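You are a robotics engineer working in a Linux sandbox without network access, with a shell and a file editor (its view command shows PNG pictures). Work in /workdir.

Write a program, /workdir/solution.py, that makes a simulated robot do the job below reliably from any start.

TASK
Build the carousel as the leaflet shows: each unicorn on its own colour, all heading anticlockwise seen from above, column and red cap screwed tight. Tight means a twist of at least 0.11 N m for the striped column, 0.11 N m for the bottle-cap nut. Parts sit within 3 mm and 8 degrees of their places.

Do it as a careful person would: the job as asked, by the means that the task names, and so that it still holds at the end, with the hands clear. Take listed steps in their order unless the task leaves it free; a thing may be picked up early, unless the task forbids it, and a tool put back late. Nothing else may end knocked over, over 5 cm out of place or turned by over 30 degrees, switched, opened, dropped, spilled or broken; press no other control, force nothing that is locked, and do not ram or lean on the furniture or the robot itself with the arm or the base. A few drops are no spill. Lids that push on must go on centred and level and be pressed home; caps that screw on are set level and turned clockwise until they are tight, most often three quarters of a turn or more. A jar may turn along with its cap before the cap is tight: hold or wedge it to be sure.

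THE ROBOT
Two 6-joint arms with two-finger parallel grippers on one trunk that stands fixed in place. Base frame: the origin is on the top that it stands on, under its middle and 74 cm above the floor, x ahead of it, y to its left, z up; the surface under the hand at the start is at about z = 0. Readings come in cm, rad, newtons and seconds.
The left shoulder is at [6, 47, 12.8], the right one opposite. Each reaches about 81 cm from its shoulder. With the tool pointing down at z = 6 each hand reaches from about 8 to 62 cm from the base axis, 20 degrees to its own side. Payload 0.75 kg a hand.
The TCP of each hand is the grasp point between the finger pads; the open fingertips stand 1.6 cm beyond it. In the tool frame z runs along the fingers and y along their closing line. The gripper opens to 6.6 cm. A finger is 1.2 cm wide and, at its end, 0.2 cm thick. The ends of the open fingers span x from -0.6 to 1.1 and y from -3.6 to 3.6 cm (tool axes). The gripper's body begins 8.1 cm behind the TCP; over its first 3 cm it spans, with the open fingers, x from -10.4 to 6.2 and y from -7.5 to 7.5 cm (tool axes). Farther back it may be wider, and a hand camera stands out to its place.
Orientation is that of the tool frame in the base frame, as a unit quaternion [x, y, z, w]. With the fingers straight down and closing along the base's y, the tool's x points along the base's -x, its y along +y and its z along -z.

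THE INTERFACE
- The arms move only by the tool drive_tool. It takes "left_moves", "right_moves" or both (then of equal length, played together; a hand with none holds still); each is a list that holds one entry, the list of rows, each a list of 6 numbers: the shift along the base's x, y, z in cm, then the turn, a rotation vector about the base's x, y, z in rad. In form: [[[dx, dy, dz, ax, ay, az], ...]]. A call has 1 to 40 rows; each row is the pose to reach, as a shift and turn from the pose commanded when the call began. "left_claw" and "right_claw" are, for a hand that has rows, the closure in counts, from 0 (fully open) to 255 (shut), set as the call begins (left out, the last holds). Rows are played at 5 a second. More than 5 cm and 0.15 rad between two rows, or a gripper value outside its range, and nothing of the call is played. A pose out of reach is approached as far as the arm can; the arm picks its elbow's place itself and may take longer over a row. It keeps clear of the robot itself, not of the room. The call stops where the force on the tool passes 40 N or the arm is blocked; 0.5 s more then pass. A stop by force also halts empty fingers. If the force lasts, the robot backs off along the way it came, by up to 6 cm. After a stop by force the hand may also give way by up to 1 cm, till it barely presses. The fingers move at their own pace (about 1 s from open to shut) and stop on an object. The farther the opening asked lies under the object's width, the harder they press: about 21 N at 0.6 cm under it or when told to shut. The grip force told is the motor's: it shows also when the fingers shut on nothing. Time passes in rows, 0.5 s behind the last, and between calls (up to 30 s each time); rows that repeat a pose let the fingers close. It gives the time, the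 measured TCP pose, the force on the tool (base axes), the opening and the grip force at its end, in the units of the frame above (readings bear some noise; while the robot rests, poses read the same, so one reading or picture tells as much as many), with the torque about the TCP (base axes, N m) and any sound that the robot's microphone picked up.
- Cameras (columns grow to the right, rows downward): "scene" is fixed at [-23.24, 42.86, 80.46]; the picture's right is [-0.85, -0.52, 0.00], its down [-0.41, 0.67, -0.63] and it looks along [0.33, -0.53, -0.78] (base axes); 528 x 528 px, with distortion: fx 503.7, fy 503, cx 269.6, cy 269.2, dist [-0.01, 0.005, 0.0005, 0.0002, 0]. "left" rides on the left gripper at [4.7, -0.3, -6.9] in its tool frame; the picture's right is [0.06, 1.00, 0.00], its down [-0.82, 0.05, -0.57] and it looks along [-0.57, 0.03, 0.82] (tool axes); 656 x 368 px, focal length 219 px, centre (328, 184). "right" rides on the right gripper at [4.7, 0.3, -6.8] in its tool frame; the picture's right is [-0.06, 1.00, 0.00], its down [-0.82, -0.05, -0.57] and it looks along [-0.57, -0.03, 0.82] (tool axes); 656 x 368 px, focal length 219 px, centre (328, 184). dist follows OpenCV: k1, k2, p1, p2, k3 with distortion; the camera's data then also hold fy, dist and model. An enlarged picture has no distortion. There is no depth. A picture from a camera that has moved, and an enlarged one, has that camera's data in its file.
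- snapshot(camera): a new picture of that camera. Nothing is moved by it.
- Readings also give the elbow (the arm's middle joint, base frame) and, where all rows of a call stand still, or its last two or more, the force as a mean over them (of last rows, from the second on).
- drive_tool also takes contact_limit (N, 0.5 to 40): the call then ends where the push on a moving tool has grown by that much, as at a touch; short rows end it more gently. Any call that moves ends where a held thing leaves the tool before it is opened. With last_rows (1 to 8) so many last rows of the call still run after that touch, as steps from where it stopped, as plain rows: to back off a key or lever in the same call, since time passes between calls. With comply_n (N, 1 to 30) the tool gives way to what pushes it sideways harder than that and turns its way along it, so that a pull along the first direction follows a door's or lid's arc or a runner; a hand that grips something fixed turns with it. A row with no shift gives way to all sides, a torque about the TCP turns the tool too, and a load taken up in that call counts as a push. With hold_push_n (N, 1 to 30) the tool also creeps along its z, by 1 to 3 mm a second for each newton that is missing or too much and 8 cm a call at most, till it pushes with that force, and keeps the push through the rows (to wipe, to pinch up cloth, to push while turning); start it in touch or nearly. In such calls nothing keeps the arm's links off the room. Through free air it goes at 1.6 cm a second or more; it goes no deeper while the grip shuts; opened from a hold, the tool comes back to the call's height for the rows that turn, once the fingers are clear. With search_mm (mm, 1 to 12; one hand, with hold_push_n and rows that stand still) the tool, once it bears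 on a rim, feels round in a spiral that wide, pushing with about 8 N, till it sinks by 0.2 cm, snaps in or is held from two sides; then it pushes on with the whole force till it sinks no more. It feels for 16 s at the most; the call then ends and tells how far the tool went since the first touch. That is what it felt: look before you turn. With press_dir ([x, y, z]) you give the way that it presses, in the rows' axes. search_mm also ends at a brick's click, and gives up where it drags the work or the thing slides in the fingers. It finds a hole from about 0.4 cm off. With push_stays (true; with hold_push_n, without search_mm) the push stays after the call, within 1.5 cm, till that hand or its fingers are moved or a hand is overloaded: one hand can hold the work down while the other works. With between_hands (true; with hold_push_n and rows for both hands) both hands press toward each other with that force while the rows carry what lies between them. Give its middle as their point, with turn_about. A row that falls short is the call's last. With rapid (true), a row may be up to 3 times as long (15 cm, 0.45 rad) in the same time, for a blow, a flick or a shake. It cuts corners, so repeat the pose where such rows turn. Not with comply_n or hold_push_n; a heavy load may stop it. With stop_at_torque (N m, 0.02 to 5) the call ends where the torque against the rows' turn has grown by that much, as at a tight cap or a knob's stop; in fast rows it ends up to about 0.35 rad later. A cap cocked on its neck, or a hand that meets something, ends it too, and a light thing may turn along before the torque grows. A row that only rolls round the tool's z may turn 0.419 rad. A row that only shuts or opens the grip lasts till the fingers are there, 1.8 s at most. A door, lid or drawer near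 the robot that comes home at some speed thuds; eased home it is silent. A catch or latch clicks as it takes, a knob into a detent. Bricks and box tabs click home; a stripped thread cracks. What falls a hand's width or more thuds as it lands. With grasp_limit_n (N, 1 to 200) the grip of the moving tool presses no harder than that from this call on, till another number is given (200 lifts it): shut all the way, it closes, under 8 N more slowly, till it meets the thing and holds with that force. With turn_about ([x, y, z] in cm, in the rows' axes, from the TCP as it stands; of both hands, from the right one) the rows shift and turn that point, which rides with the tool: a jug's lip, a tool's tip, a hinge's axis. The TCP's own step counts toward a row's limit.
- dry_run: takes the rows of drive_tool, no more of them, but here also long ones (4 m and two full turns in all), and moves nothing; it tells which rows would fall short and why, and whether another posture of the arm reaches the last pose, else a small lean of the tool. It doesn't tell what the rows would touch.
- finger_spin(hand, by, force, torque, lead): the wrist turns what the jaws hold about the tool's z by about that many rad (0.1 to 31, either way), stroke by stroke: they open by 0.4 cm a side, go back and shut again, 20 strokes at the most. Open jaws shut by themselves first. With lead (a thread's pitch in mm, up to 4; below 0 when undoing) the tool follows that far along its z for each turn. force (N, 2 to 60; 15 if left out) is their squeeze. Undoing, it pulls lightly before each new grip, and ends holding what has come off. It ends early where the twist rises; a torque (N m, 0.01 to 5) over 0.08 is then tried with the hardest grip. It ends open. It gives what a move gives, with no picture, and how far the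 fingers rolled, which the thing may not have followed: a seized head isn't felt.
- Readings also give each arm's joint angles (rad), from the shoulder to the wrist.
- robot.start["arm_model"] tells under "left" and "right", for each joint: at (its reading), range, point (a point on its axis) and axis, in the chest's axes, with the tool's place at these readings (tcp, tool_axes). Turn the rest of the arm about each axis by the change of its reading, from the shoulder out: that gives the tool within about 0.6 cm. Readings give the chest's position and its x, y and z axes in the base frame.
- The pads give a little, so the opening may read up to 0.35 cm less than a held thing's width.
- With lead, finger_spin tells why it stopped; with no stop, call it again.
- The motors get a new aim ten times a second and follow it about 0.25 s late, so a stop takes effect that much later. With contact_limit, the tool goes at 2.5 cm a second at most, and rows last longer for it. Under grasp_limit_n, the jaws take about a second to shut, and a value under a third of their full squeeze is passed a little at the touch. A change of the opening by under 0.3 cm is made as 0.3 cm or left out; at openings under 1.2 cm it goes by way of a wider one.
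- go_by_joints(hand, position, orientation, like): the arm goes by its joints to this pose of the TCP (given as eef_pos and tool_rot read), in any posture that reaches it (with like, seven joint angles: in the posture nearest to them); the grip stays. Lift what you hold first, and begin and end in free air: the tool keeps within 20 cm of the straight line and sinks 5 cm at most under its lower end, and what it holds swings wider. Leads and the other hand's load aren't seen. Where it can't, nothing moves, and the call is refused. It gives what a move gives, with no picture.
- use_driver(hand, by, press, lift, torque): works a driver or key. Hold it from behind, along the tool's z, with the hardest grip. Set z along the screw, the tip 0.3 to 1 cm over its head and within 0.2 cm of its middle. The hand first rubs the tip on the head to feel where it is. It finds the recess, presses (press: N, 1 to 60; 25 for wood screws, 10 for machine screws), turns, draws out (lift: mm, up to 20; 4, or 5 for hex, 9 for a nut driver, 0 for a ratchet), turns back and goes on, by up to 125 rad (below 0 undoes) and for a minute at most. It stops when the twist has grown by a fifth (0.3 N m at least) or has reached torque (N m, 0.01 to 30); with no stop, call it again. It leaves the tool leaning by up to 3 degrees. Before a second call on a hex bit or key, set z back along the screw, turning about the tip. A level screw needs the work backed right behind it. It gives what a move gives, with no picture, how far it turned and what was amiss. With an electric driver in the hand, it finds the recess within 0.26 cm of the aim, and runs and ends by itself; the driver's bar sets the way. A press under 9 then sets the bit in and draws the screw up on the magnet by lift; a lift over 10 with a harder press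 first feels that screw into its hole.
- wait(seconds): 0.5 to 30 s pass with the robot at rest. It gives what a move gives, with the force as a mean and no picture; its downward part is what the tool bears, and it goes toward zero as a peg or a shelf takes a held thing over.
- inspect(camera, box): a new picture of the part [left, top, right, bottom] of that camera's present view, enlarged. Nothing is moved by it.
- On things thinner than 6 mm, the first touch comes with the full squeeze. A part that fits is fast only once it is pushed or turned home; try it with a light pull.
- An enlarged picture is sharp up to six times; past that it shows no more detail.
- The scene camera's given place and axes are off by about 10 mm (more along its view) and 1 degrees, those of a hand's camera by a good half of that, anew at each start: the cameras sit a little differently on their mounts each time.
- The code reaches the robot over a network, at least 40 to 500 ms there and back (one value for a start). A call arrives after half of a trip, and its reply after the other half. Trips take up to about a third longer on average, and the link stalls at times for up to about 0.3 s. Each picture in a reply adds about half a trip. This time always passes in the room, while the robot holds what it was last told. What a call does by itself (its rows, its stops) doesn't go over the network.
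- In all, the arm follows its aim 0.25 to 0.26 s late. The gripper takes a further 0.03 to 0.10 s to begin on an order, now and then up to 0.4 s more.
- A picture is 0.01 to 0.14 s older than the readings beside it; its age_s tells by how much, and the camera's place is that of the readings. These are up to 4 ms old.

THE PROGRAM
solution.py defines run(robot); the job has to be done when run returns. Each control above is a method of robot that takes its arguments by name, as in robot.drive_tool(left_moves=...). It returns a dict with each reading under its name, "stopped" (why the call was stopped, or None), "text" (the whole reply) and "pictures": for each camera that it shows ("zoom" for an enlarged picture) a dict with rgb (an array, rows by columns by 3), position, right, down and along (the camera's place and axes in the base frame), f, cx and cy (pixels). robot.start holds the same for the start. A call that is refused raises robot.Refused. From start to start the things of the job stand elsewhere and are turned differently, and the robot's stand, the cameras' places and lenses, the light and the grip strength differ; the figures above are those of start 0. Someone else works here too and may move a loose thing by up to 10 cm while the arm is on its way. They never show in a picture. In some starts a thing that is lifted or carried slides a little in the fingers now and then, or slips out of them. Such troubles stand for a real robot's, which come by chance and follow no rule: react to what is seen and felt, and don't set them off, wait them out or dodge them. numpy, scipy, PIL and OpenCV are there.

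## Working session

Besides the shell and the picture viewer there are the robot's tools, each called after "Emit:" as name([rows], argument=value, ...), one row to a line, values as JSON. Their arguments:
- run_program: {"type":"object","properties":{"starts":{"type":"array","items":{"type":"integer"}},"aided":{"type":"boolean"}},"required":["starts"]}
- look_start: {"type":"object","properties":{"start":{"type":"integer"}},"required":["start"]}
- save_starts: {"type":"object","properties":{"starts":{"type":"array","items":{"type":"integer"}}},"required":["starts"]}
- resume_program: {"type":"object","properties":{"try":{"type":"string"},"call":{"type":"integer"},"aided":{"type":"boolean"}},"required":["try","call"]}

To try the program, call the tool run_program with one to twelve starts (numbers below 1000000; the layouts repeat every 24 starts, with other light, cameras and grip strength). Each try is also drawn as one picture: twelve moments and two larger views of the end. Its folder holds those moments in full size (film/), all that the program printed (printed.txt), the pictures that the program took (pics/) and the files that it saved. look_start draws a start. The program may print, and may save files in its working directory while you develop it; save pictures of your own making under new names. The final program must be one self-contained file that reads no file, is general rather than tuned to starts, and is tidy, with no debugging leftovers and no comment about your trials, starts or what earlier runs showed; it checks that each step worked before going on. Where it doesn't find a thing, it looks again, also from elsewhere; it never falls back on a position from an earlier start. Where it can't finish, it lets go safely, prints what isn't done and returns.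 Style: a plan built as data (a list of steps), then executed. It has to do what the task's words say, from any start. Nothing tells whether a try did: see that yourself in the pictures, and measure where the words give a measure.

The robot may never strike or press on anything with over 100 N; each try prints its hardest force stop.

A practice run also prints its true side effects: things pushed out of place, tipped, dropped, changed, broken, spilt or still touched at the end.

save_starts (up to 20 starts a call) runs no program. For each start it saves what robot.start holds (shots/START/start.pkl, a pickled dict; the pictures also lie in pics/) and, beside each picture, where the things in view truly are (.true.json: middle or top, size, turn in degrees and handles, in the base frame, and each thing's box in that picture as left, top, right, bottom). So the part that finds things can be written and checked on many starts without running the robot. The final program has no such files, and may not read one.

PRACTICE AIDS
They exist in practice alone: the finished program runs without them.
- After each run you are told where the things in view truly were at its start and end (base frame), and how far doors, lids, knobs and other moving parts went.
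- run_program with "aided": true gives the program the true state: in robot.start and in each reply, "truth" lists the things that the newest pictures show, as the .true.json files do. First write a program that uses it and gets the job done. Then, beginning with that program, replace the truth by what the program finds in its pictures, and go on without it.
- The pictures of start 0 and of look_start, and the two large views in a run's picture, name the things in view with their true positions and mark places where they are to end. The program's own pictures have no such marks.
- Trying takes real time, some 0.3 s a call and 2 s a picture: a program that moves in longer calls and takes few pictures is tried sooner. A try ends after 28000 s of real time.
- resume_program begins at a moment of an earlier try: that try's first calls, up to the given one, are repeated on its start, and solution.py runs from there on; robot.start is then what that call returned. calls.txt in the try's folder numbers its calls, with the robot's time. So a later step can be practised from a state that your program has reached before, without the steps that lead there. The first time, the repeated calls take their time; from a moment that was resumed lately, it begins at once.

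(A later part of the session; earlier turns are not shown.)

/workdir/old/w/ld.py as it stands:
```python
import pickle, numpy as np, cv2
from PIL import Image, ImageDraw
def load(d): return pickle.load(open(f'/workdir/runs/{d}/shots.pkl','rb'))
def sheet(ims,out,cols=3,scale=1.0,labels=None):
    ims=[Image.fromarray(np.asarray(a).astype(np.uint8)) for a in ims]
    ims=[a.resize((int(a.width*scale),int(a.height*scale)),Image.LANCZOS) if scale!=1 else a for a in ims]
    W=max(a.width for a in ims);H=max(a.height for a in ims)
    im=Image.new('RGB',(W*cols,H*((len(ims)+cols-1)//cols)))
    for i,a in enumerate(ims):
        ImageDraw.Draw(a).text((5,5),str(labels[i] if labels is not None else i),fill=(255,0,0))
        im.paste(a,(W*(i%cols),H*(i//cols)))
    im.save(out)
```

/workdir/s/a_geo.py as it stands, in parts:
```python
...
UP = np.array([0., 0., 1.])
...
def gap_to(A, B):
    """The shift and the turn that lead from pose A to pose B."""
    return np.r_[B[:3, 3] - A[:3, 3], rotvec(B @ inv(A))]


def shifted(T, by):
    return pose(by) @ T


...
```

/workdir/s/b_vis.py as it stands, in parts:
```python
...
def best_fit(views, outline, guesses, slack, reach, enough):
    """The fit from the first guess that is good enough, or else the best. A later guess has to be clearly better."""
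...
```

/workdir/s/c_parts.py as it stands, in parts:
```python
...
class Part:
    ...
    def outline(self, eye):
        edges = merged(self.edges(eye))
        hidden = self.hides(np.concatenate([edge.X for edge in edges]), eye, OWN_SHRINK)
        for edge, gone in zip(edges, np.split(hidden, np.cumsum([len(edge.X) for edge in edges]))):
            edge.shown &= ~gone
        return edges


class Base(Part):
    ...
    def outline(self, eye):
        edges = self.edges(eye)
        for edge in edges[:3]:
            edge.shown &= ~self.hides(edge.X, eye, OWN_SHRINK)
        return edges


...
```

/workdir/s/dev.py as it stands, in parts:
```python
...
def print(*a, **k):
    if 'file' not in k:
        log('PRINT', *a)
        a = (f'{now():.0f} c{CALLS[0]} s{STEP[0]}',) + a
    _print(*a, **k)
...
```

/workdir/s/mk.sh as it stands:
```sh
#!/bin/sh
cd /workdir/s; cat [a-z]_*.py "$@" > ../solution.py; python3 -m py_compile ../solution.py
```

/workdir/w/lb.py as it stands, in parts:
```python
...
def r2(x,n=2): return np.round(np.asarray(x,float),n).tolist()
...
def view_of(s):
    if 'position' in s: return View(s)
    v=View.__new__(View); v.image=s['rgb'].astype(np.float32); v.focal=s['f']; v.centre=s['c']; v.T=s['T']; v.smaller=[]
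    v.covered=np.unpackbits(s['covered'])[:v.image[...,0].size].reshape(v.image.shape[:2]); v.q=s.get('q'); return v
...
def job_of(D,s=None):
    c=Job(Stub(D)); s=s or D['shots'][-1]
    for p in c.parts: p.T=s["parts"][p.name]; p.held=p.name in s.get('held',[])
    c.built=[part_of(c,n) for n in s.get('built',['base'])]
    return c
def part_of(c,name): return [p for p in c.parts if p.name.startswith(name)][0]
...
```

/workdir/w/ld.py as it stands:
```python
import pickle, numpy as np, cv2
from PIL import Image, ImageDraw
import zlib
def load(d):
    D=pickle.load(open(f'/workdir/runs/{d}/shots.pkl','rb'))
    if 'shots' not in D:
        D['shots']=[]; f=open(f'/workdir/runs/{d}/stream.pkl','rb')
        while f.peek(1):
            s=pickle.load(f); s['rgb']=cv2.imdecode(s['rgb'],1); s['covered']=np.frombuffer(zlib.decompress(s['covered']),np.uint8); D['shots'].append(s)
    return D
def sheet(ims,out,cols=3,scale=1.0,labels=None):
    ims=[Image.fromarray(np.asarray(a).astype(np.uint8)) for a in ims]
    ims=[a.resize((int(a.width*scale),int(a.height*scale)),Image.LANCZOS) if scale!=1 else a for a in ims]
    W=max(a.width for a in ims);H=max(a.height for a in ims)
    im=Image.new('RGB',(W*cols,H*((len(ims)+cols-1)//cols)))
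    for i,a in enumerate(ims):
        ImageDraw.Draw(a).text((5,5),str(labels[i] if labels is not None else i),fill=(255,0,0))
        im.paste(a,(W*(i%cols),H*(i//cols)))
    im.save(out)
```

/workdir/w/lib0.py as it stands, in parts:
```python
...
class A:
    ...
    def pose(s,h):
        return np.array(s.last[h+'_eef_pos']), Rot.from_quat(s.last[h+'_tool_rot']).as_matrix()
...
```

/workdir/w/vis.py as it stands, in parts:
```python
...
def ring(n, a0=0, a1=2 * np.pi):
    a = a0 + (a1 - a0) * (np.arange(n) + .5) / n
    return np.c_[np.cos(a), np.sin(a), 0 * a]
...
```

```bash
cd /workdir/s; cat e_cell.py; cat dev.py
```

```text
# ---------------------------------------------------------------- the table and the ways about it

BOARD = .6  # the top of the boards that the parts lie on

# How the left hand looks at the base: turn from its heading, elevation and distance. The right one mirrors that.
BASE_VIEWS = [(0, 60, 28), (0, 45, 38), (50, 58, 24), (0, 82, 21), (-55, 60, 24), (-130, 88, 24), (110, 80, 26),
              (0, 55, 26)]
# How it looks over its side of the table: at x and y, toward which yaw and from which elevation.
TABLE_VIEWS = [(12, 22, -90, 68), (10, 25, -175, 60), (12, 26, 90, 75), (18, 24, -5, 60)]


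class Cell:
    """Both arms, and what is known of the parts on the table."""

    def __init__(self, robot):
        readings = dict(robot.start)
        self.arms = [Arm(robot, readings, side) for side in ('left', 'right')]
        self.base, self.deck, self.canopy, self.column = Base(), Deck(), Canopy(), Column()
        self.unicorns, self.cap, self.spacer = [Unicorn(colour) for colour in COLOURS], Cap(), Spacer()
        self.parts = [self.base, self.deck, self.canopy, self.column, *self.unicorns, self.cap, self.spacer]
        self.fixtures = [Trunk()]
        self.fixtures[0].T = pose()
        self.built = [self.base]

    def other(self, arm):
        return self.arms[arm is self.arms[0]]

    def known(self, *but):
        return [part for part in self.parts + self.fixtures if part.T is not None and part not in but]

    def gauge(self, arm, opening, skip=(), moving=True):
        """A function that tells how far the hand keeps from all else at a tool pose.

        For a hand that is moving, its load, the table and the other arm count as well."""
        load = arm.load if moving else None
        cloud = [moved(part.T, part.skin) for part in self.known(load, *skip)] + [self.other(arm).body()] * moving
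        own = hand_pieces(opening) + ([moved(arm.grip, load.skin)] if load else [])
        cloud, own = np.concatenate(cloud), np.concatenate(own)
        ground = BOARD + (12.4 if self.column.T is None else 1.5) if moving else -9

        def room(T):
            near, X = moved(inv(T), cloud[norm(cloud - moved(T, [0, 0, -7])) < 20]), moved(T, own)
            leaflet = np.maximum(30 + X[:, 2] / 3 - X[:, 0], X[:, 2] - 27.5).min()
            gaps = [4, X[:, 2].min() - ground, leaflet if leaflet > 1 else np.exp((leaflet - 1) / 6)]
            if len(near):
                gaps.append(hand_distance(near, opening).min())
                gaps += [load.distance(moved(inv(arm.grip), near)).min()] if load else []
            return min(gaps)
        return room

    def rest_pose(self, arm):
        return hand_pose((19, 28 * arm.sign, 24), -70 * arm.sign)

    def way(self, arm, goal, room):
        """Joint readings along a short way to the goal that keeps clear of everything, or None."""
        start = arm.q
        ends = [(end[:3, 3], room(end)) for end in (arm.tool_at(start), arm.tool_at(goal))]

        @cache
        def sweep(a, b):
            """The least share of the wanted gap that the hand keeps from a to b, and its path, slow where narrow."""
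            worst, path, done, rows, gap = 1, [], 0, arm.rows(a, b), room(arm.tool_at(np.array(a)))
            while done < rows and worst > .3 and norm(np.subtract(b, a)) > .01:
                done = min(done + np.clip(gap / 2.5, .35, 1), rows)
                path.append(a + np.subtract(b, a) * done / rows)
                there = arm.tool_at(path[-1])
                gap, wanted = room(there), min(2.5, *(.8 * had + .2 * norm(there[:3, 3] - end) for end, had in ends))
                worst = min(worst, (gap + .01) / (max(wanted, 0) + .01))
            return worst, path

        def around(q, *distances):
            """Postures above and beside this one, each after the cost of going there."""
            steps = [far * way for far in distances for way in (UP, *unit(ring(6) + .6 * UP))[:7 if far else 1]]
            return [(2 * norm(step) - step[2], tuple(p)) for step in steps
                    for p in [arm.solve(shifted(arm.tool_at(q), step), q)] if p is not None]

        best, way, first, last = .3, None, around(start, 0, 2, 4, 8, 13), around(goal, 0, 2, 4, 8, 13)
        vias = [(0, []), (15, [tuple(arm.solve(self.rest_pose(arm)))])]
        vias += [(cost + 8, [q]) for cost, q in around((start + goal) / 2, 10)]
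        for _, stops in sorted((a + b + c, [tuple(start), p, *via, q, tuple(goal)])
                               for a, p in first for b, q in last for c, via in vias):
            legs = list(zip(stops, stops[1:]))
            if best < 1 and all(sweep(*leg)[0] > best for leg in legs[-1:] + legs):
                best, way = min(sweep(*leg)[0] for leg in legs), [q for leg in legs for q in sweep(*leg)[1]] or [goal]
        return way

    def travel(self, arm, T, opening=None):
        """Takes the hand to T through free air."""
        goal = arm.solve(T)
        way = None if goal is None else self.way(arm, goal, self.gauge(arm, opening or arm.opening))
        if way is None:
            raise Trouble(f'there is no free way for the {arm.side} hand')
        arm.trim *= 0
        if arm.play(way, opening=opening) or norm(gap_to(arm.tool, T)[:3]) > 3.5:
            raise Trouble(f'the {arm.side} hand was held up on its way')

    def rest(self, arm):
        if norm(gap_to(arm.tool, self.rest_pose(arm))) > 3:
            self.travel(arm, self.rest_pose(arm))

    def free(self, arm, poses, gap=1.5):
        """Those of the tool poses that the hand can take."""
        room = self.gauge(arm, OPEN)
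        return (T for T in poses if room(T) > gap and arm.solve(T) is not None)

    # ------------------------------------------------------------ seeing

    def look(self, arm, at=None):
        """A view with the other hand masked as well."""
        view, other = arm.look(at), self.other(arm)
        for piece in hand_pieces(other.opening):
            view.cover(moved(other.tool, piece))
        return view

    def outline(self, parts, T):
        """The outline of these parts in the frame T, without what other parts hide, as a function of the eye."""
        bodies = [(part, inv(T) @ part.T) for part in self.known()]

        def outline(eye):
            edges = []
            for part, local in bodies:
                if part in parts:
                    own = merged([edge.moved(local) for edge in part.outline(moved(inv(local), eye))])
                    X = np.concatenate([edge.X for edge in own])
                    hidden = np.any([other.hides(moved(inv(L), X), moved(inv(L), eye), .04)
                                     for other, L in bodies if other is not part], axis=0)
                    for edge, gone in zip(own, np.split(hidden, np.cumsum([len(edge.X) for edge in own]))):
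                        edge.shown &= ~gone
                    edges += own
            return edges
        return outline

    def put(self, part, T):
        """Notes a part's new pose. What is built moves as one."""
        if part in self.built and part.T is not None:
            move = T @ inv(part.T)
            for other in self.built:
                other.T = move @ other.T
        part.T = T

    def search(self, views, part, low, high):
        """The best pose of a part between two corners of the table, and how well the views bear it out."""
        built = part in self.built
        others = [other for other in self.known(part, *self.built * built) if other.broad]
        best, was, level = (0, 0, None), part.T, part.level if built else BOARD - .1
        for score, guess in candidates(views, part, (*low, level), (*high, level), others):
            self.put(part, guess)
            outline = self.outline([part], guess)
            near = [view for view in views if view.sees(view.project(part.frame(0))).mean() > .4]
            if near and score > .5 * best[1]:
                starts = [guess @ yawed(turn) for turn in ((0, -12, 12, 180) if len(part.turns) > 1 else (0,))]
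                starts += [shifted(guess, way) for way in ring(6) * max(part.size / 16, .6)]
                T = best_fit(near, outline, starts, (.7, part.slack), .7, .6).T
                fits = [Fit([view], outline, T, (.2, .02), .3) for view in near]
                share = sum(fit.support for fit in fits) / (sum(fit.sought for fit in fits) + 10)
                best = max(best, (share, score, T), key=lambda found: found[0] ** 2 * found[1])
        self.put(part, was)
        return best

    def find_again(self, arm, part):
        """Looks for a part around where it was, from more and more sides."""
        views, middle = [], np.r_[part.place[:2], max(3, part.level * (part in self.built))]
        for turn, elevation in ((0, 62), (60, 60), (-60, 60), (180, 80)):
            views += self.views_of(arm, middle, 12 + part.size / 2, [(arm.heading(middle) + turn, elevation, 32)])
            share, _, T = self.search(views, part, middle[:2] - 12, middle[:2] + 12)
            if share > .5:
                return self.put(part, T)
        raise Trouble(f'the {part.name} is nowhere to be seen')

    def locate(self, arm):
        """Finds the carousel, which may have been pushed or turned."""
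        self.find_again(arm, [part for part in self.built if part.broad][-1])

    def find_base(self, view):
        """The fit of the base in a view whose pose may be well off, or None."""
        guesses = [T for _, T in candidates([view], self.base, (8, -16, 0), (32, 16, 0), most=2)]
        fits = [Fit([view], self.base.outline, shifted(T, way), (2, (.08, .08, .001)), 1.5)
                for T in guesses for way in (0 * UP, 1.5 * UP, -1.5 * UP)]
        return max((fit for fit in fits if fit.share > .6), key=lambda fit: fit.merit, default=None)

    def calibrate(self, _):
        """Finds the base, and each arm's flaws from how the base's look changes with the posture."""
        sightings = []
        for arm in self.arms:
            arm.anchor()
            self.rest(arm)
        for arm in self.arms:
            arm.find_mount()
            arm.set_opening(OPEN)
            for turn, elevation, distance in BASE_VIEWS:
                middle = 2 * UP + (self.base.place if sightings else [19, 0, 0])
                yaw = arm.heading(middle) + arm.sign * turn
                for T in self.free(arm, [arm.aimed(middle, yaw, elevation, distance + more) for more in (0, 4, 8)]):
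                    self.travel(arm, T)
                    view = self.look(arm, self.base.frame(3) if sightings else None)
                    arm.tint *= view.balance(middle + rings(60, (9.3, -2), (10, -2)))
                    fit = self.find_base(view)
                    if fit:
                        sightings.append((arm, view.q, inv(arm.tool_at(view.q)) @ fit.T))
                        self.adjust(sightings)
                    break
            self.rest(arm)
            if sum(seen[0] is arm for seen in sightings) < 4:
                raise Trouble(f'the {arm.side} camera does not make out the base')

    def adjust(self, sightings):
        """Sets the flaws with which all sightings show one base flat on the table. Gives how far off each one is."""
        def misses(x):
            for arm, flaws in zip(self.arms, x[:24].reshape(2, 12)):
                arm.flaws = flaws
            seen = [arm.tool_at(q) @ T for arm, q, T in sightings]
            offs = [np.r_[(T[:3, 3] - [*x[24:], 0]) / .1, T[:2, 2] / .005] for T in seen]
            return np.concatenate(offs + [x[:24] / .03])
        arm, q, T = sightings[-1]
        x = least_squares(misses, np.r_[self.arms[0].flaws, self.arms[1].flaws, moved(arm.tool_at(q), T[:3, 3])[:2]],
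                          x_scale=np.repeat([.03, 1], [24, 2]), ftol=1e-3, loss='soft_l1', f_scale=1.5).x
        self.base.T = pose([*x[24:], 0])
        return norm(misses(x)[:-24].reshape(-1, 5))

    def views_of(self, arm, middle, radius, ways):
        """Views of a level patch from these directions: yaw, elevation and distance."""
        views = []
        for yaw, elevation, distance in ways:
            poses = [arm.aimed(middle, yaw, elevation + steeper, distance + more, 20)
                     for more in (0, 4, 8) for steeper in (0, 12)]
            for T in self.free(arm, poses):
                self.travel(arm, T)
                views.append(self.look(arm, middle + ring(8) * radius))
                break
        return views

    def bare_spot(self, arm, part, avoid):
        """A pose for the part on the bare table, near where it is and far from other parts."""
        places = np.array([(x, y * arm.sign, 0) for x in range(10, 33, 2) for y in range(10, 41, 2)], float)
        radius, score = norm(part.skin[:, :2]).max(), np.zeros(len(places))
        ways = [(arm.heading(places.mean(0)) + turn, 70, 33) for turn in (0, 60)]
        for view in self.views_of(arm, (22, 25 * arm.sign, 3), 18, ways):
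            uv = view.project(places[:, None] + rings(12, (radius / 2, 0), (radius + 1.5, 0)))
            score = np.maximum(score, (view.paint('grey')[view.pixels(uv)] * view.sees(uv)).mean(1))
        gaps = np.min([other.distance(moved(inv(other.T), places + UP)) for other in self.known(part)], axis=0) - radius
        marks = np.minimum(gaps, 5) + np.minimum(norm(places - avoid.place), 14) - norm(places - part.place) / 4
        return [pose(places[k]) for k in np.argsort(-marks) if score[k] > .9 and gaps[k] > 2]

    def survey(self, parts):
        """Finds the loose parts."""
        sides = []
        for arm in self.arms:
            sides.append([view for x, y, yaw, elevation in TABLE_VIEWS
                          for view in self.views_of(arm, (x, y * arm.sign, 3), 18, [(yaw * arm.sign, elevation, 33)])])
            self.rest(arm)
        for part in parts:
            found = [(*self.search(views, part, (-8, 24 * arm.sign - 20), (40, 24 * arm.sign + 20)), arm, views)
                     for arm, views in zip(self.arms, sides)]
            share, score, part.T, arm, views = max(found, key=lambda f: f[0] ** 2 * f[1])
            if share < .4 and part.T is not None:
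                ways = [(arm.heading(part.place) + turn, 55, 24) for turn in (-70, 0, 70)]
                views += self.views_of(arm, part.place + 2.5 * UP, 8, ways)
                share, score, part.T = self.search(views, part, part.place[:2] - 10, part.place[:2] + 10)
            if share < .2:
                raise Trouble(f'the {part.name} is nowhere to be seen')


# ================================================================ development only
import resource, pickle, time, traceback, sys, base64, zlib
SHOTS, CELL, FITS, CALLS, STATES, STEP = [], [], [], [0], {}, [0]
LOG, STREAM = open('log.txt', 'w'), open('stream.pkl', 'wb')
def log(*a):
    print(f'{now():.0f} c{CALLS[0]}', *a, file=LOG, flush=True)
def now():
    return CELL[0].arms[0].readings['time'] if CELL else 0
def r2(x, n=2):
    return np.round(np.asarray(x, float), n).tolist()
def show(T):
    return 'None' if T is None else f'{r2(T[:3,3])} yaw {yaw_of(T):.1f} tilt {r2(np.degrees(T[:2,2]),1)}'
def showgap(g):
    return f'{r2(g[:3])} {r2(np.degrees(g[3:]),1)}'
def force(a):
    return f"F {r2(a.reading('wrist_force'), 1)} M {r2(a.reading('wrist_torque'))} open {a.opening}"
_look = Cell.look
def _look2(self, arm, at=None):
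    v = _look(self, arm, at)
    SHOTS.append(dict(rgb=v.image.clip(0, 255).astype(np.uint8), f=v.focal, c=v.centre, T=v.T, lens=arm.lens.T, q=v.q, side=arm.side, opening=arm.opening,
                      covered=np.packbits(v.covered), tag=sys._getframe(1).f_code.co_name, truth=arm.readings.get('truth'), time=arm.readings['time'],
                      flaws=arm.flaws.copy(), tool=arm.tool, parts={p.name: p.T for p in self.parts}, held=[p.name for p in self.parts if p.held],
                      built=[p.name for p in self.built], call=CALLS[0]))
    pickle.dump(dict(rgb=cv2.imencode('.png', SHOTS[-1].pop('rgb'))[1], covered=zlib.compress(SHOTS[-1].pop('covered').tobytes()), **SHOTS[-1]), STREAM)
    STREAM.flush()
    v.n = len(SHOTS) - 1
    return v
Cell.look = _look2
_init = Cell.__init__
def _init2(self, robot):
    _init(self, robot); CELL[:] = [self]
Cell.__init__ = _init2
def save(robot):
    pickle.dump(dict(prof=PROF['log'], states=STATES, start={k: v for k, v in robot.start.items() if k != 'pictures'}), open('shots.pkl', 'wb'))
def trace(cls, name, after=None):
    inner = getattr(cls, name)
    def outer(self, *a, **k):
        try:
            r = inner(self, *a, **k)
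        except Trouble as t:
            log(name, 'FAILED', t, lastfits())
            raise
        text = after(self, r, *a, **k) if after else ''
        if text is not None:
            log(name, text)
        return r
    setattr(cls, name, outer)
_fit = Fit.__init__
def _fit2(self, views, outline, guess, *a, **k):
    _fit(self, views, outline, guess, *a, **k)
    FITS.append((self.merit, f'[#{",".join(str(getattr(v, "n", "")) for v in views)} sh {self.share:.2f} sup {self.support:.0f} d {showgap(gap_to(guess, self.T))}]'))
Fit.__init__ = _fit2
def lastfits():
    r = f'{len(FITS)}x' + max(FITS)[1] if FITS else ''; FITS.clear()
    return r
TN = {'spacer': 'spacer', 'cap': 'nut', 'deck': 'carousel deck', 'canopy': 'striped canopy', 'column': 'column', 'base': 'carousel base'}
def truly(part):
    name = TN.get(part.name) or part.colour + ' carousel'
    for s in SHOTS[:-3:-1]:
        for x in s['truth'] or []:
            if name in x['name']:
                return f"TRUE {x['centre']} {x['yaw']} {x.get('tilt')}"
    return ''
trace(Job, 'refit', lambda s, r, arm, part, *a: f'{part.name} {lastfits()}')
trace(Job, 'register', lambda s, r, *a: f'{r is not None} {lastfits()}')
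trace(Job, 'measure', lambda s, r, arm: f'{lastfits()} off {showgap(gap_to(s.seat(arm.load), arm.load.T))}')
trace(Job, 'take', lambda s, r, arm, part, g: f'{arm.side} {part.name} grip {r2(arm.grip[:3, 3])} {r2(arm.grip[:3, 2])} {force(arm)}')
trace(Job, 'watch', lambda s, r, arm, *a: f'{r2(arm.tool[:3, 3], 1)} {r2(arm.tool[:3, 2])}')
trace(Job, 'check_load', lambda s, r, arm: None if arm.load.flat else f'{lastfits()} part {show(arm.load.T)} {truly(arm.load)}')
trace(Job, 'insert', lambda s, r, arm, *a: f'{showgap(gap_to(s.seat(arm.load), arm.load.T))} {force(arm)}')
trace(Job, 'press_to', lambda s, r, arm, seat, h, e: f'{r} to {h:.2f} at {s.height(arm.load):.2f} {force(arm)}')
trace(Job, 'gets_home', lambda s, r, arm, seat: f'{r} off {showgap(gap_to(s.seat(arm.load), arm.load.T))}')
trace(Job, 'fit_seated', lambda s, r, arm, part, h: f'{r[0].share:.2f} {showgap(r[1])}')
trace(Job, 'line_up', lambda s, r, arm, *a: '')
TW = []
trace(Arm, 'wring', lambda s, r, *a: f'{r2(r)} {[TW.pop(0) for _ in list(TW)]}')
trace(Arm, 'spin', lambda s, r, *a: f'{r} {r2(s.q[5])} push {a[1]:.2f}')
_relax = Arm.relax
def _relax2(self):
    log('relax', force(self), r2(self.tool[:3, 3]))
    _relax(self)
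Arm.relax = _relax2
trace(Arm, 'find_mount', lambda s, r: f'{r:.2f} {r2(s.lens.T[:3, 3])} {lastfits()[:0]}')
trace(Cell, 'find_base', lambda s, r, v: f'{lastfits()}')
trace(Cell, 'adjust', lambda s, r, v: f'{r2(r, 1)}' if len(v) % 4 == 0 else None)
trace(Cell, 'search', lambda s, r, views, part, *a: f'{part.name} {len(views)} {r2(r[:2])} {show(r[2])} {lastfits()[:0]}' if part.T is not None or r[0] > .25 else None)
trace(Job, 'choose', lambda s, r, parts: None if sys._getframe(2).f_code.co_name in ('deck_marks', 'set_aside') else f'{r[0]:.1f} {r[1] and r[1].side} {r[2] and r[2].name}')
trace(Job, 'turn_deck', lambda s, r, arm, *a: f'deck {show(s.deck.T)} h {s.height(arm.load):.2f} {force(arm)}')
trace(Job, 'regrip', lambda s, r, arm, part: f'{show(part.T)} {truly(part)}')
trace(Job, 'check_seat', lambda s, r, arm, part, *a: f'{part.name} {lastfits()} {show(part.T)} {truly(part)} base {truly(s.base)}')
trace(Job, 'set_aside', lambda s, r, *a: f'{r}')
trace(Job, 'bring_slot_round')
trace(Arm, 'clears_itself', lambda s, r, T: None if r or sys._getframe(5).f_code.co_name != 'put_on' and 0 else f'NO {r2(T[:3, 3], 1)} {r2(T[:3, 2])}')
trace(Job, 'set_down', lambda s, r, arm: show(s.origin))
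trace(Cell, 'travel', lambda *a, **k: None)
_settle = Arm.settle
def _settle2(self, T, *a, **k):
    n = CALLS[0]
    try:
        return _settle(self, T, *a, **k)
    finally:
        log(f'settle n{CALLS[0] - n} {showgap(gap_to(T, self.tool))}' + (f' q {r2(self.q)}' if CALLS[0] - n > 3 else ''))
Arm.settle = _settle2
PROF = dict(cpu=time.process_time(), log=[])
_call = Arm.call
def _call2(self, control, **k):
    CALLS[0] += 1
    w, t, cpu = time.time(), self.readings['time'], time.process_time() - PROF['cpu']
    try:
        r = _call(self, control, **k)
    except Trouble as trouble:
        CALLS[0] -= 1
        log('REFUSED', control, trouble)
        raise
    PROF['cpu'] = time.process_time()
    stack = [f.name for f in traceback.extract_stack()[1:-1]]
    if 'wring' in stack:
        TW.append((round(float(-self.reading('wrist_torque') @ self.tool[:3, 2]), 2), round(float(self.q[5]), 3)))
    PROF['log'].append((control, time.time() - w, self.readings['time'] - t, cpu, stack))
    if r.get('stopped') or 'thud' in r.get('text', '') or 'crack' in r.get('text', ''):
        log('STOPPED', self.side, [s for s in stack if s not in ('outer', '_settle2')][-5:], r.get('stopped'), force(self), [l for l in r['text'].split('\n') if 'thud' in l or 'crack' in l])
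    return r
Arm.call = _call2
def mark(c, label, recover=False):
    name = lambda p: p and p.name
    own = {k: (('part', v.name) if isinstance(v, Part) else ('arm', v.side) if isinstance(v, Arm) else ('misses', [(p.name, T) for p, T in v]) if k == 'misses' else ('plain', v))
           for k, v in vars(c).items() if k not in BASIC}
    STATES[CALLS[0]] = pickle.loads(pickle.dumps(dict(parts={p.name: p.T for p in c.parts}, built=[p.name for p in c.built], step=STEP[0], recover=recover, own=own,
                arms=[dict(flaws=a.flaws, lens=a.lens.T, focal=a.lens.focal, tint=a.tint, load=name(a.load), grip=a.grip, aim=a.aim, trim=a.trim) for a in c.arms])))
    log(f'== {label}')
BASIC = 'arms base deck canopy column unicorns cap spacer parts fixtures built'.split()
_carry = carry_out
def carry_out(job, step, names):
    mark(job, PLAN[STEP[0]][0])
    r = _carry(job, step, names)
    STEP[0] += 1
    return r
_recover = Job.recover
def _recover2(self, *a):
    mark(self, 'recover', True)
    return _recover(self, *a)
Job.recover = _recover2
_print = print
def print(*a, **k):
    if 'file' not in k:
        log('PRINT', *a)
        a = (f'{now():.0f} c{CALLS[0]} s{STEP[0]}',) + a
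    _print(*a, **k)
def resumed(robot):
    """a job with the state that RES holds"""
    start, st, n = pickle.loads(base64.b64decode(RES))
    class R:
        def __getattr__(s, k): return getattr(robot, k)
    r = R(); r.__dict__['start'] = dict(start, **{k: v for k, v in robot.start.items() if k not in ('pictures', 'arm_model')})
    r.start['pictures'] = {h: dict(rgb=np.zeros((368, 656, 3), np.uint8), f=219, cx=328, cy=184, position=[0, 0, 0], right=[1, 0, 0], down=[0, 1, 0], along=[0, 0, 1]) for h in ('left', 'right')}
    c = Job(r); by = {p.name: p for p in c.parts}
    for k, T in st['parts'].items(): by[k].T = T
    c.built = [by[k] for k in st['built']]
    for a, d in zip(c.arms, st['arms']):
        a.flaws, a.lens.T, a.tint, a.load, a.grip = d['flaws'], d['lens'], d['tint'], d['load'] and by[d['load']], d['grip']
        a.lens.focal, a.aim, a.trim = d['focal'], d['aim'], d['trim']
        if a.load: a.load.held = True
    for k, (kind, v) in st.get('own', {}).items():
        setattr(c, k, by[v] if kind == 'part' else c.arms[v == 'right'] if kind == 'arm' else [(by[n], T) for n, T in v] if kind == 'misses' else [] if k == 'misses' else v)
    CALLS[0], STEP[0] = n, st.get('step', 0)
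    return c, r, st
_run = run
def run(robot):
    w = time.time()
    try:
        if 'RES' in globals():
            c, robot, st = resumed(robot)
            if 'experiment' in globals():
                experiment(c)
            else:
                if st.get('recover'):
                    part = c.part
                    try:
                        c.recover()
                        PLAN[STEP[0]][1](c, [p for p in c.parts if p.name in PLAN[STEP[0]][2]])
                        STEP[0] += 1
                    except Trouble as t:
                        print('Trouble', t); return
                while STEP[0] < min(len(PLAN), globals().get('UNTIL', 99)) and carry_out(c, *PLAN[STEP[0]][1:]):
                    pass
        else:
            _run(robot)
    except Exception:
        log(traceback.format_exc())
        print(traceback.format_exc()[-300:])
    finally:
        save(robot)
        print(f'wall {time.time() - w:.0f} peak MB {resource.getrusage(resource.RUSAGE_SELF).ru_maxrss >> 10}')
```

```bash
cd /workdir/w; time python mock.py 7 0.05 2>&1 | tail -15
```

```text
665 c312 s11 Trouble: the carousel is not where it was.
834 c394 s15 The carousel is built.
834 c394 s15 wall 56 peak MB 152
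real	0m56.495s
user	0m56.446s
sys	0m0.200s
```

```bash
cd /workdir/w; cat lb.py | head -70; cat t22.py; grep -n "bring_slot_round\|refit FAILED\|PRINT" ../runs/057_start103/log.txt ../runs/057_start106/log.txt
```

```text
import os,sys,pickle,glob
os.chdir('/workdir/w')
for f in sorted(glob.glob('/workdir/s/[a-z]_*.py')): exec(compile(open(f).read(),f,'exec'))
from ld import load,sheet
def r2(x,n=2): return np.round(np.asarray(x,float),n).tolist()
def show(T): return f'{r2(T[:3,3])} yaw {yaw_of(T):.1f} tilt {r2(np.degrees(T[:2,2]),1)}'
def view_of(s):
    if 'position' in s: return View(s)
    v=View.__new__(View); v.image=s['rgb'].astype(np.float32); v.focal=s['f']; v.centre=s['c']; v.T=s['T']; v.smaller=[]
    v.covered=np.unpackbits(s['covered'])[:v.image[...,0].size].reshape(v.image.shape[:2]); v.q=s.get('q'); return v
def truth(L,name):
    if isinstance(L,dict): L=L['start']['truth']
    return [x for x in L if name in x['name']][0]
def draw(view,outline,T,k=1,mask=False,reach=3):
    im=view.image.copy()
    if mask: im[view.covered>0]=im[view.covered>0]*.6+[0,0,80]
    im=cv2.resize(im.clip(0,255).astype(np.uint8),None,fx=k,fy=k,interpolation=cv2.INTER_CUBIC)
    if outline is None: return im
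    E=outline(view.eye(T))
    dot=lambda u,c,r:cv2.circle(im,tuple(np.round(((u+.5)*k-.5)*16).astype(int)),r,c,-1,cv2.LINE_AA,4)
    for e in E:
        for u in view.project(moved(T,e.X[e.shown])):
            if np.abs(u).max()<5000: dot(u,(255,0,0),14)
    for u in find_edges(view,E,T,reach)[0][1]: dot(u,(0,255,0),10)
    return im
class Stub:
    def __init__(s,D,k=0):
        s.start=dict(D['start'],pictures=pickle.load(open(f'/workdir/shots/{k}/start.pkl','rb'))['pictures'])
def cell_of(D):
    c=Cell(Stub(D))
    for a in c.arms:
        sh=[s for s in D['shots'] if s['side']==a.side]
        if sh: a.lens.T=sh[-1]['lens']; a.flaws=sh[-1]['flaws']
    return c
def load2(d): return pickle.load(open(f'/workdir/runs/{d}/shots2.pkl','rb'))
TN={'spacer':'spacer','cap':'nut','deck':'carousel deck','canopy':'striped canopy','column':'column','base':'carousel base'}
def true_pose(D,part):
    t=truth(D,TN.get(part.name) or part.colour+' carousel'); c=np.array(t['centre']); h=t['size'][2]
    return yawed(t['yaw']-90*(part.name=='deck'),c-[0,0,h/2]),t
def job_of(D,s=None):
    c=Job(Stub(D)); s=s or D['shots'][-1]
    for p in c.parts: p.T=s["parts"][p.name]; p.held=p.name in s.get('held',[])
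    c.built=[part_of(c,n) for n in s.get('built',['base'])]
    return c
def part_of(c,name): return [p for p in c.parts if p.name.startswith(name)][0]
def overlay(D,i,names,mask=True,k=1,reach=.6):
    """fits each named part alone and draws it"""
    s=D['shots'][i]; c=job_of(D,s); v=view_of(s); E=[]; txt=str(i)
    for n in names:
        p=part_of(c,n); o=c.outline([p],p.T); f=Fit([v],o,p.T,(.5,p.slack),reach); txt+=f' {n} {f.share:.2f} {f.support:.0f}'
        E+=[e.moved(f.T) for e in o(v.eye(f.T))]
    return draw(v,lambda e:E,pose(),k,mask),txt
import sys
src=open('/workdir/w/lb.py').read()
if sys.argv[1]=='old': src=src.replace('/workdir/s/[a-z]','/workdir/s/old/v057/[a-z]')
exec(src)
R={}
for d in sorted(glob.glob('/workdir/runs/057_*'))+['/workdir/runs/055_start85','/workdir/runs/055_start95']:
    D=load(os.path.basename(d)); S=D['shots']
    for i,s in enumerate(S):
        c=job_of(D,s); k=(os.path.basename(d)[9:],i)
        if len(c.built)<5 or c.canopy in c.built or 'canopy' in s['held']: continue
        v=view_of(s)
        if s['tag']=='fit_seated':
            at=c.deck.T; starts=[shifted(at,v.T[:3,:3]@w) for w in (0*UP,*ring(4)*.7)]
            f=best_fit([v],c.outline([c.deck],at),starts,(.5,(.04,.04,.03)),.7,.66); R['deck',*k]=f.share,f.T
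            c.put(c.deck,f.T); p=c.built[-1]
            if p.flat:
                seat=p.T=c.seat(p)
                f=best_fit([v],c.outline([p],seat),[raised(seat,z) for z in (0,.4,.9,1.5)],((.07,.07,.5),(.05,.05,.06)),.4,.65); R['seated',*k]=f.share,inv(seat)@f.T
        if s['tag']=='refit' and s['tool'][2,3]>10.5:
            p=min([p for p in c.built if p.flat],key=lambda p:norm(v.project(moved(p.T,[0,0,3.5]))-[328,184]))
            if norm(v.project(moved(p.T,[0,0,3.5]))-[328,184])<60 and norm(p.place-s['tool'][:3,3])<15:
                f=best_fit([v],c.outline([p],p.T),[shifted(p.T,.7*w) for w in (0*UP,.6*UP,-.6*UP,*ring(4)*.8)],(.56,p.wobble),.7,.7); R['refit',*k]=f.share,inv(c.seat(p))@f.T
pickle.dump(R,open(f'/tmp/t22{sys.argv[1]}.pkl','wb'))
../runs/057_start103/log.txt:252:797 c347 refit FAILED the green unicorn is not where it was 17x[#82 sh 0.30 sup 65 d [0.45, 0.19, 0.31] [2.4, -3.5, -2.4]]
../runs/057_start103/log.txt:254:797 c347 bring_slot_round FAILED the green unicorn is not where it was 
../runs/057_start103/log.txt:255:797 c347 PRINT Trouble: the green unicorn is not where it was.
../runs/057_start103/log.txt:262:822 c359 refit FAILED the yellow unicorn is not where it was 17x[#85 sh 0.27 sup 51 d [0.14, 0.16, 0.04] [-0.4, 0.2, 0.3]]
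../runs/057_start103/log.txt:264:822 c359 bring_slot_round FAILED the yellow unicorn is not where it was 
../runs/057_start103/log.txt:265:822 c359 PRINT Trouble: the yellow unicorn is not where it was.
../runs/057_start103/log.txt:277:866 c380 bring_slot_round 
../runs/057_start103/log.txt:396:1210 c537 PRINT The carousel is built.
../runs/057_start103/log.txt:397:1210 c537 PRINT wall 1697 peak MB 168
../runs/057_start106/log.txt:255:773 c328 bring_slot_round 
../runs/057_start106/log.txt:257:773 c328 PRINT Trouble: no hand can get at the pink unicorn.
../runs/057_start106/log.txt:266:811 c345 refit FAILED the blue unicorn is not where it was 17x[#81 sh 0.32 sup 59 d [0.07, -0.22, 0.09] [0.1, 0.0, 0.7]]
../runs/057_start106/log.txt:268:811 c345 bring_slot_round FAILED the blue unicorn is not where it was 
../runs/057_start106/log.txt:269:811 c345 PRINT Trouble: the blue unicorn is not where it was.
../runs/057_start106/log.txt:283:879 c374 bring_slot_round 
../runs/057_start106/log.txt:430:1203 c551 PRINT The carousel is built.
../runs/057_start106/log.txt:431:1203 c551 PRINT wall 1625 peak MB 171
```

```bash
cd /workdir/w; cat > t23.py <<'E'
exec(open('/workdir/w/lb.py').read())
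for d,i,n in [('057_start103',82,'green'),('057_start103',85,'yellow'),('057_start106',81,'blue')]:
    D=load(d); s=D['shots'][i]; c=job_of(D,s); v=view_of(s); p=part_of(c,n); o=c.outline([p],p.T)
    for name,starts in [('first',[shifted(p.T,.7*w) for w in (0*UP,.6*UP,-.6*UP,*ring(4)*.8)]),('wide',[shifted(p.T,.7*w) for w in ring(10)*1.4]),
                        ('lean',[p.T@pose(turn=.07*w) for w in ring(8)])]:
        f=best_fit([v],o,starts,(.56,p.wobble),.7,.7); g=gap_to(p.T,f.T)
        print(d,i,name,round(f.share,2),round(f.support),r2(g[:3]),r2(np.degrees(g[3:]),1))
E
python t23.py
```

```text
057_start103 82 first 0.69 159 [-0.31, 0.02, 0.04] [6.2, -2.6, 0.6]
057_start103 82 wide 0.45 100 [-0.58, 0.0, 0.24] [5.2, -1.0, -0.2]
057_start103 82 lean 0.67 156 [-0.31, 0.02, 0.04] [6.2, -2.7, 0.7]
057_start103 85 first 0.52 81 [0.11, -0.17, 0.13] [-1.5, -1.8, 0.1]
057_start103 85 wide 0.46 83 [0.24, -0.38, -0.02] [-2.0, -2.0, -0.2]
057_start103 85 lean 0.51 78 [0.12, -0.19, 0.12] [-1.6, -1.8, 0.1]
057_start106 81 first 0.55 100 [0.06, -0.01, 0.05] [-0.0, -1.2, 1.1]
057_start106 81 wide 0.41 75 [0.38, 0.01, 0.11] [-0.0, -1.2, 1.1]
057_start106 81 lean 0.56 103 [-0.03, -0.02, -0.03] [-0.0, 0.2, 0.9]
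```

```bash
cd /workdir/s; ./mk.sh dev.py; python -c "import ast;ast.parse(open('/workdir/solution.py').read())"; mkdir -p old/v058; cp [a-g]_*.py old/v058/
```

```text
(no output)
```

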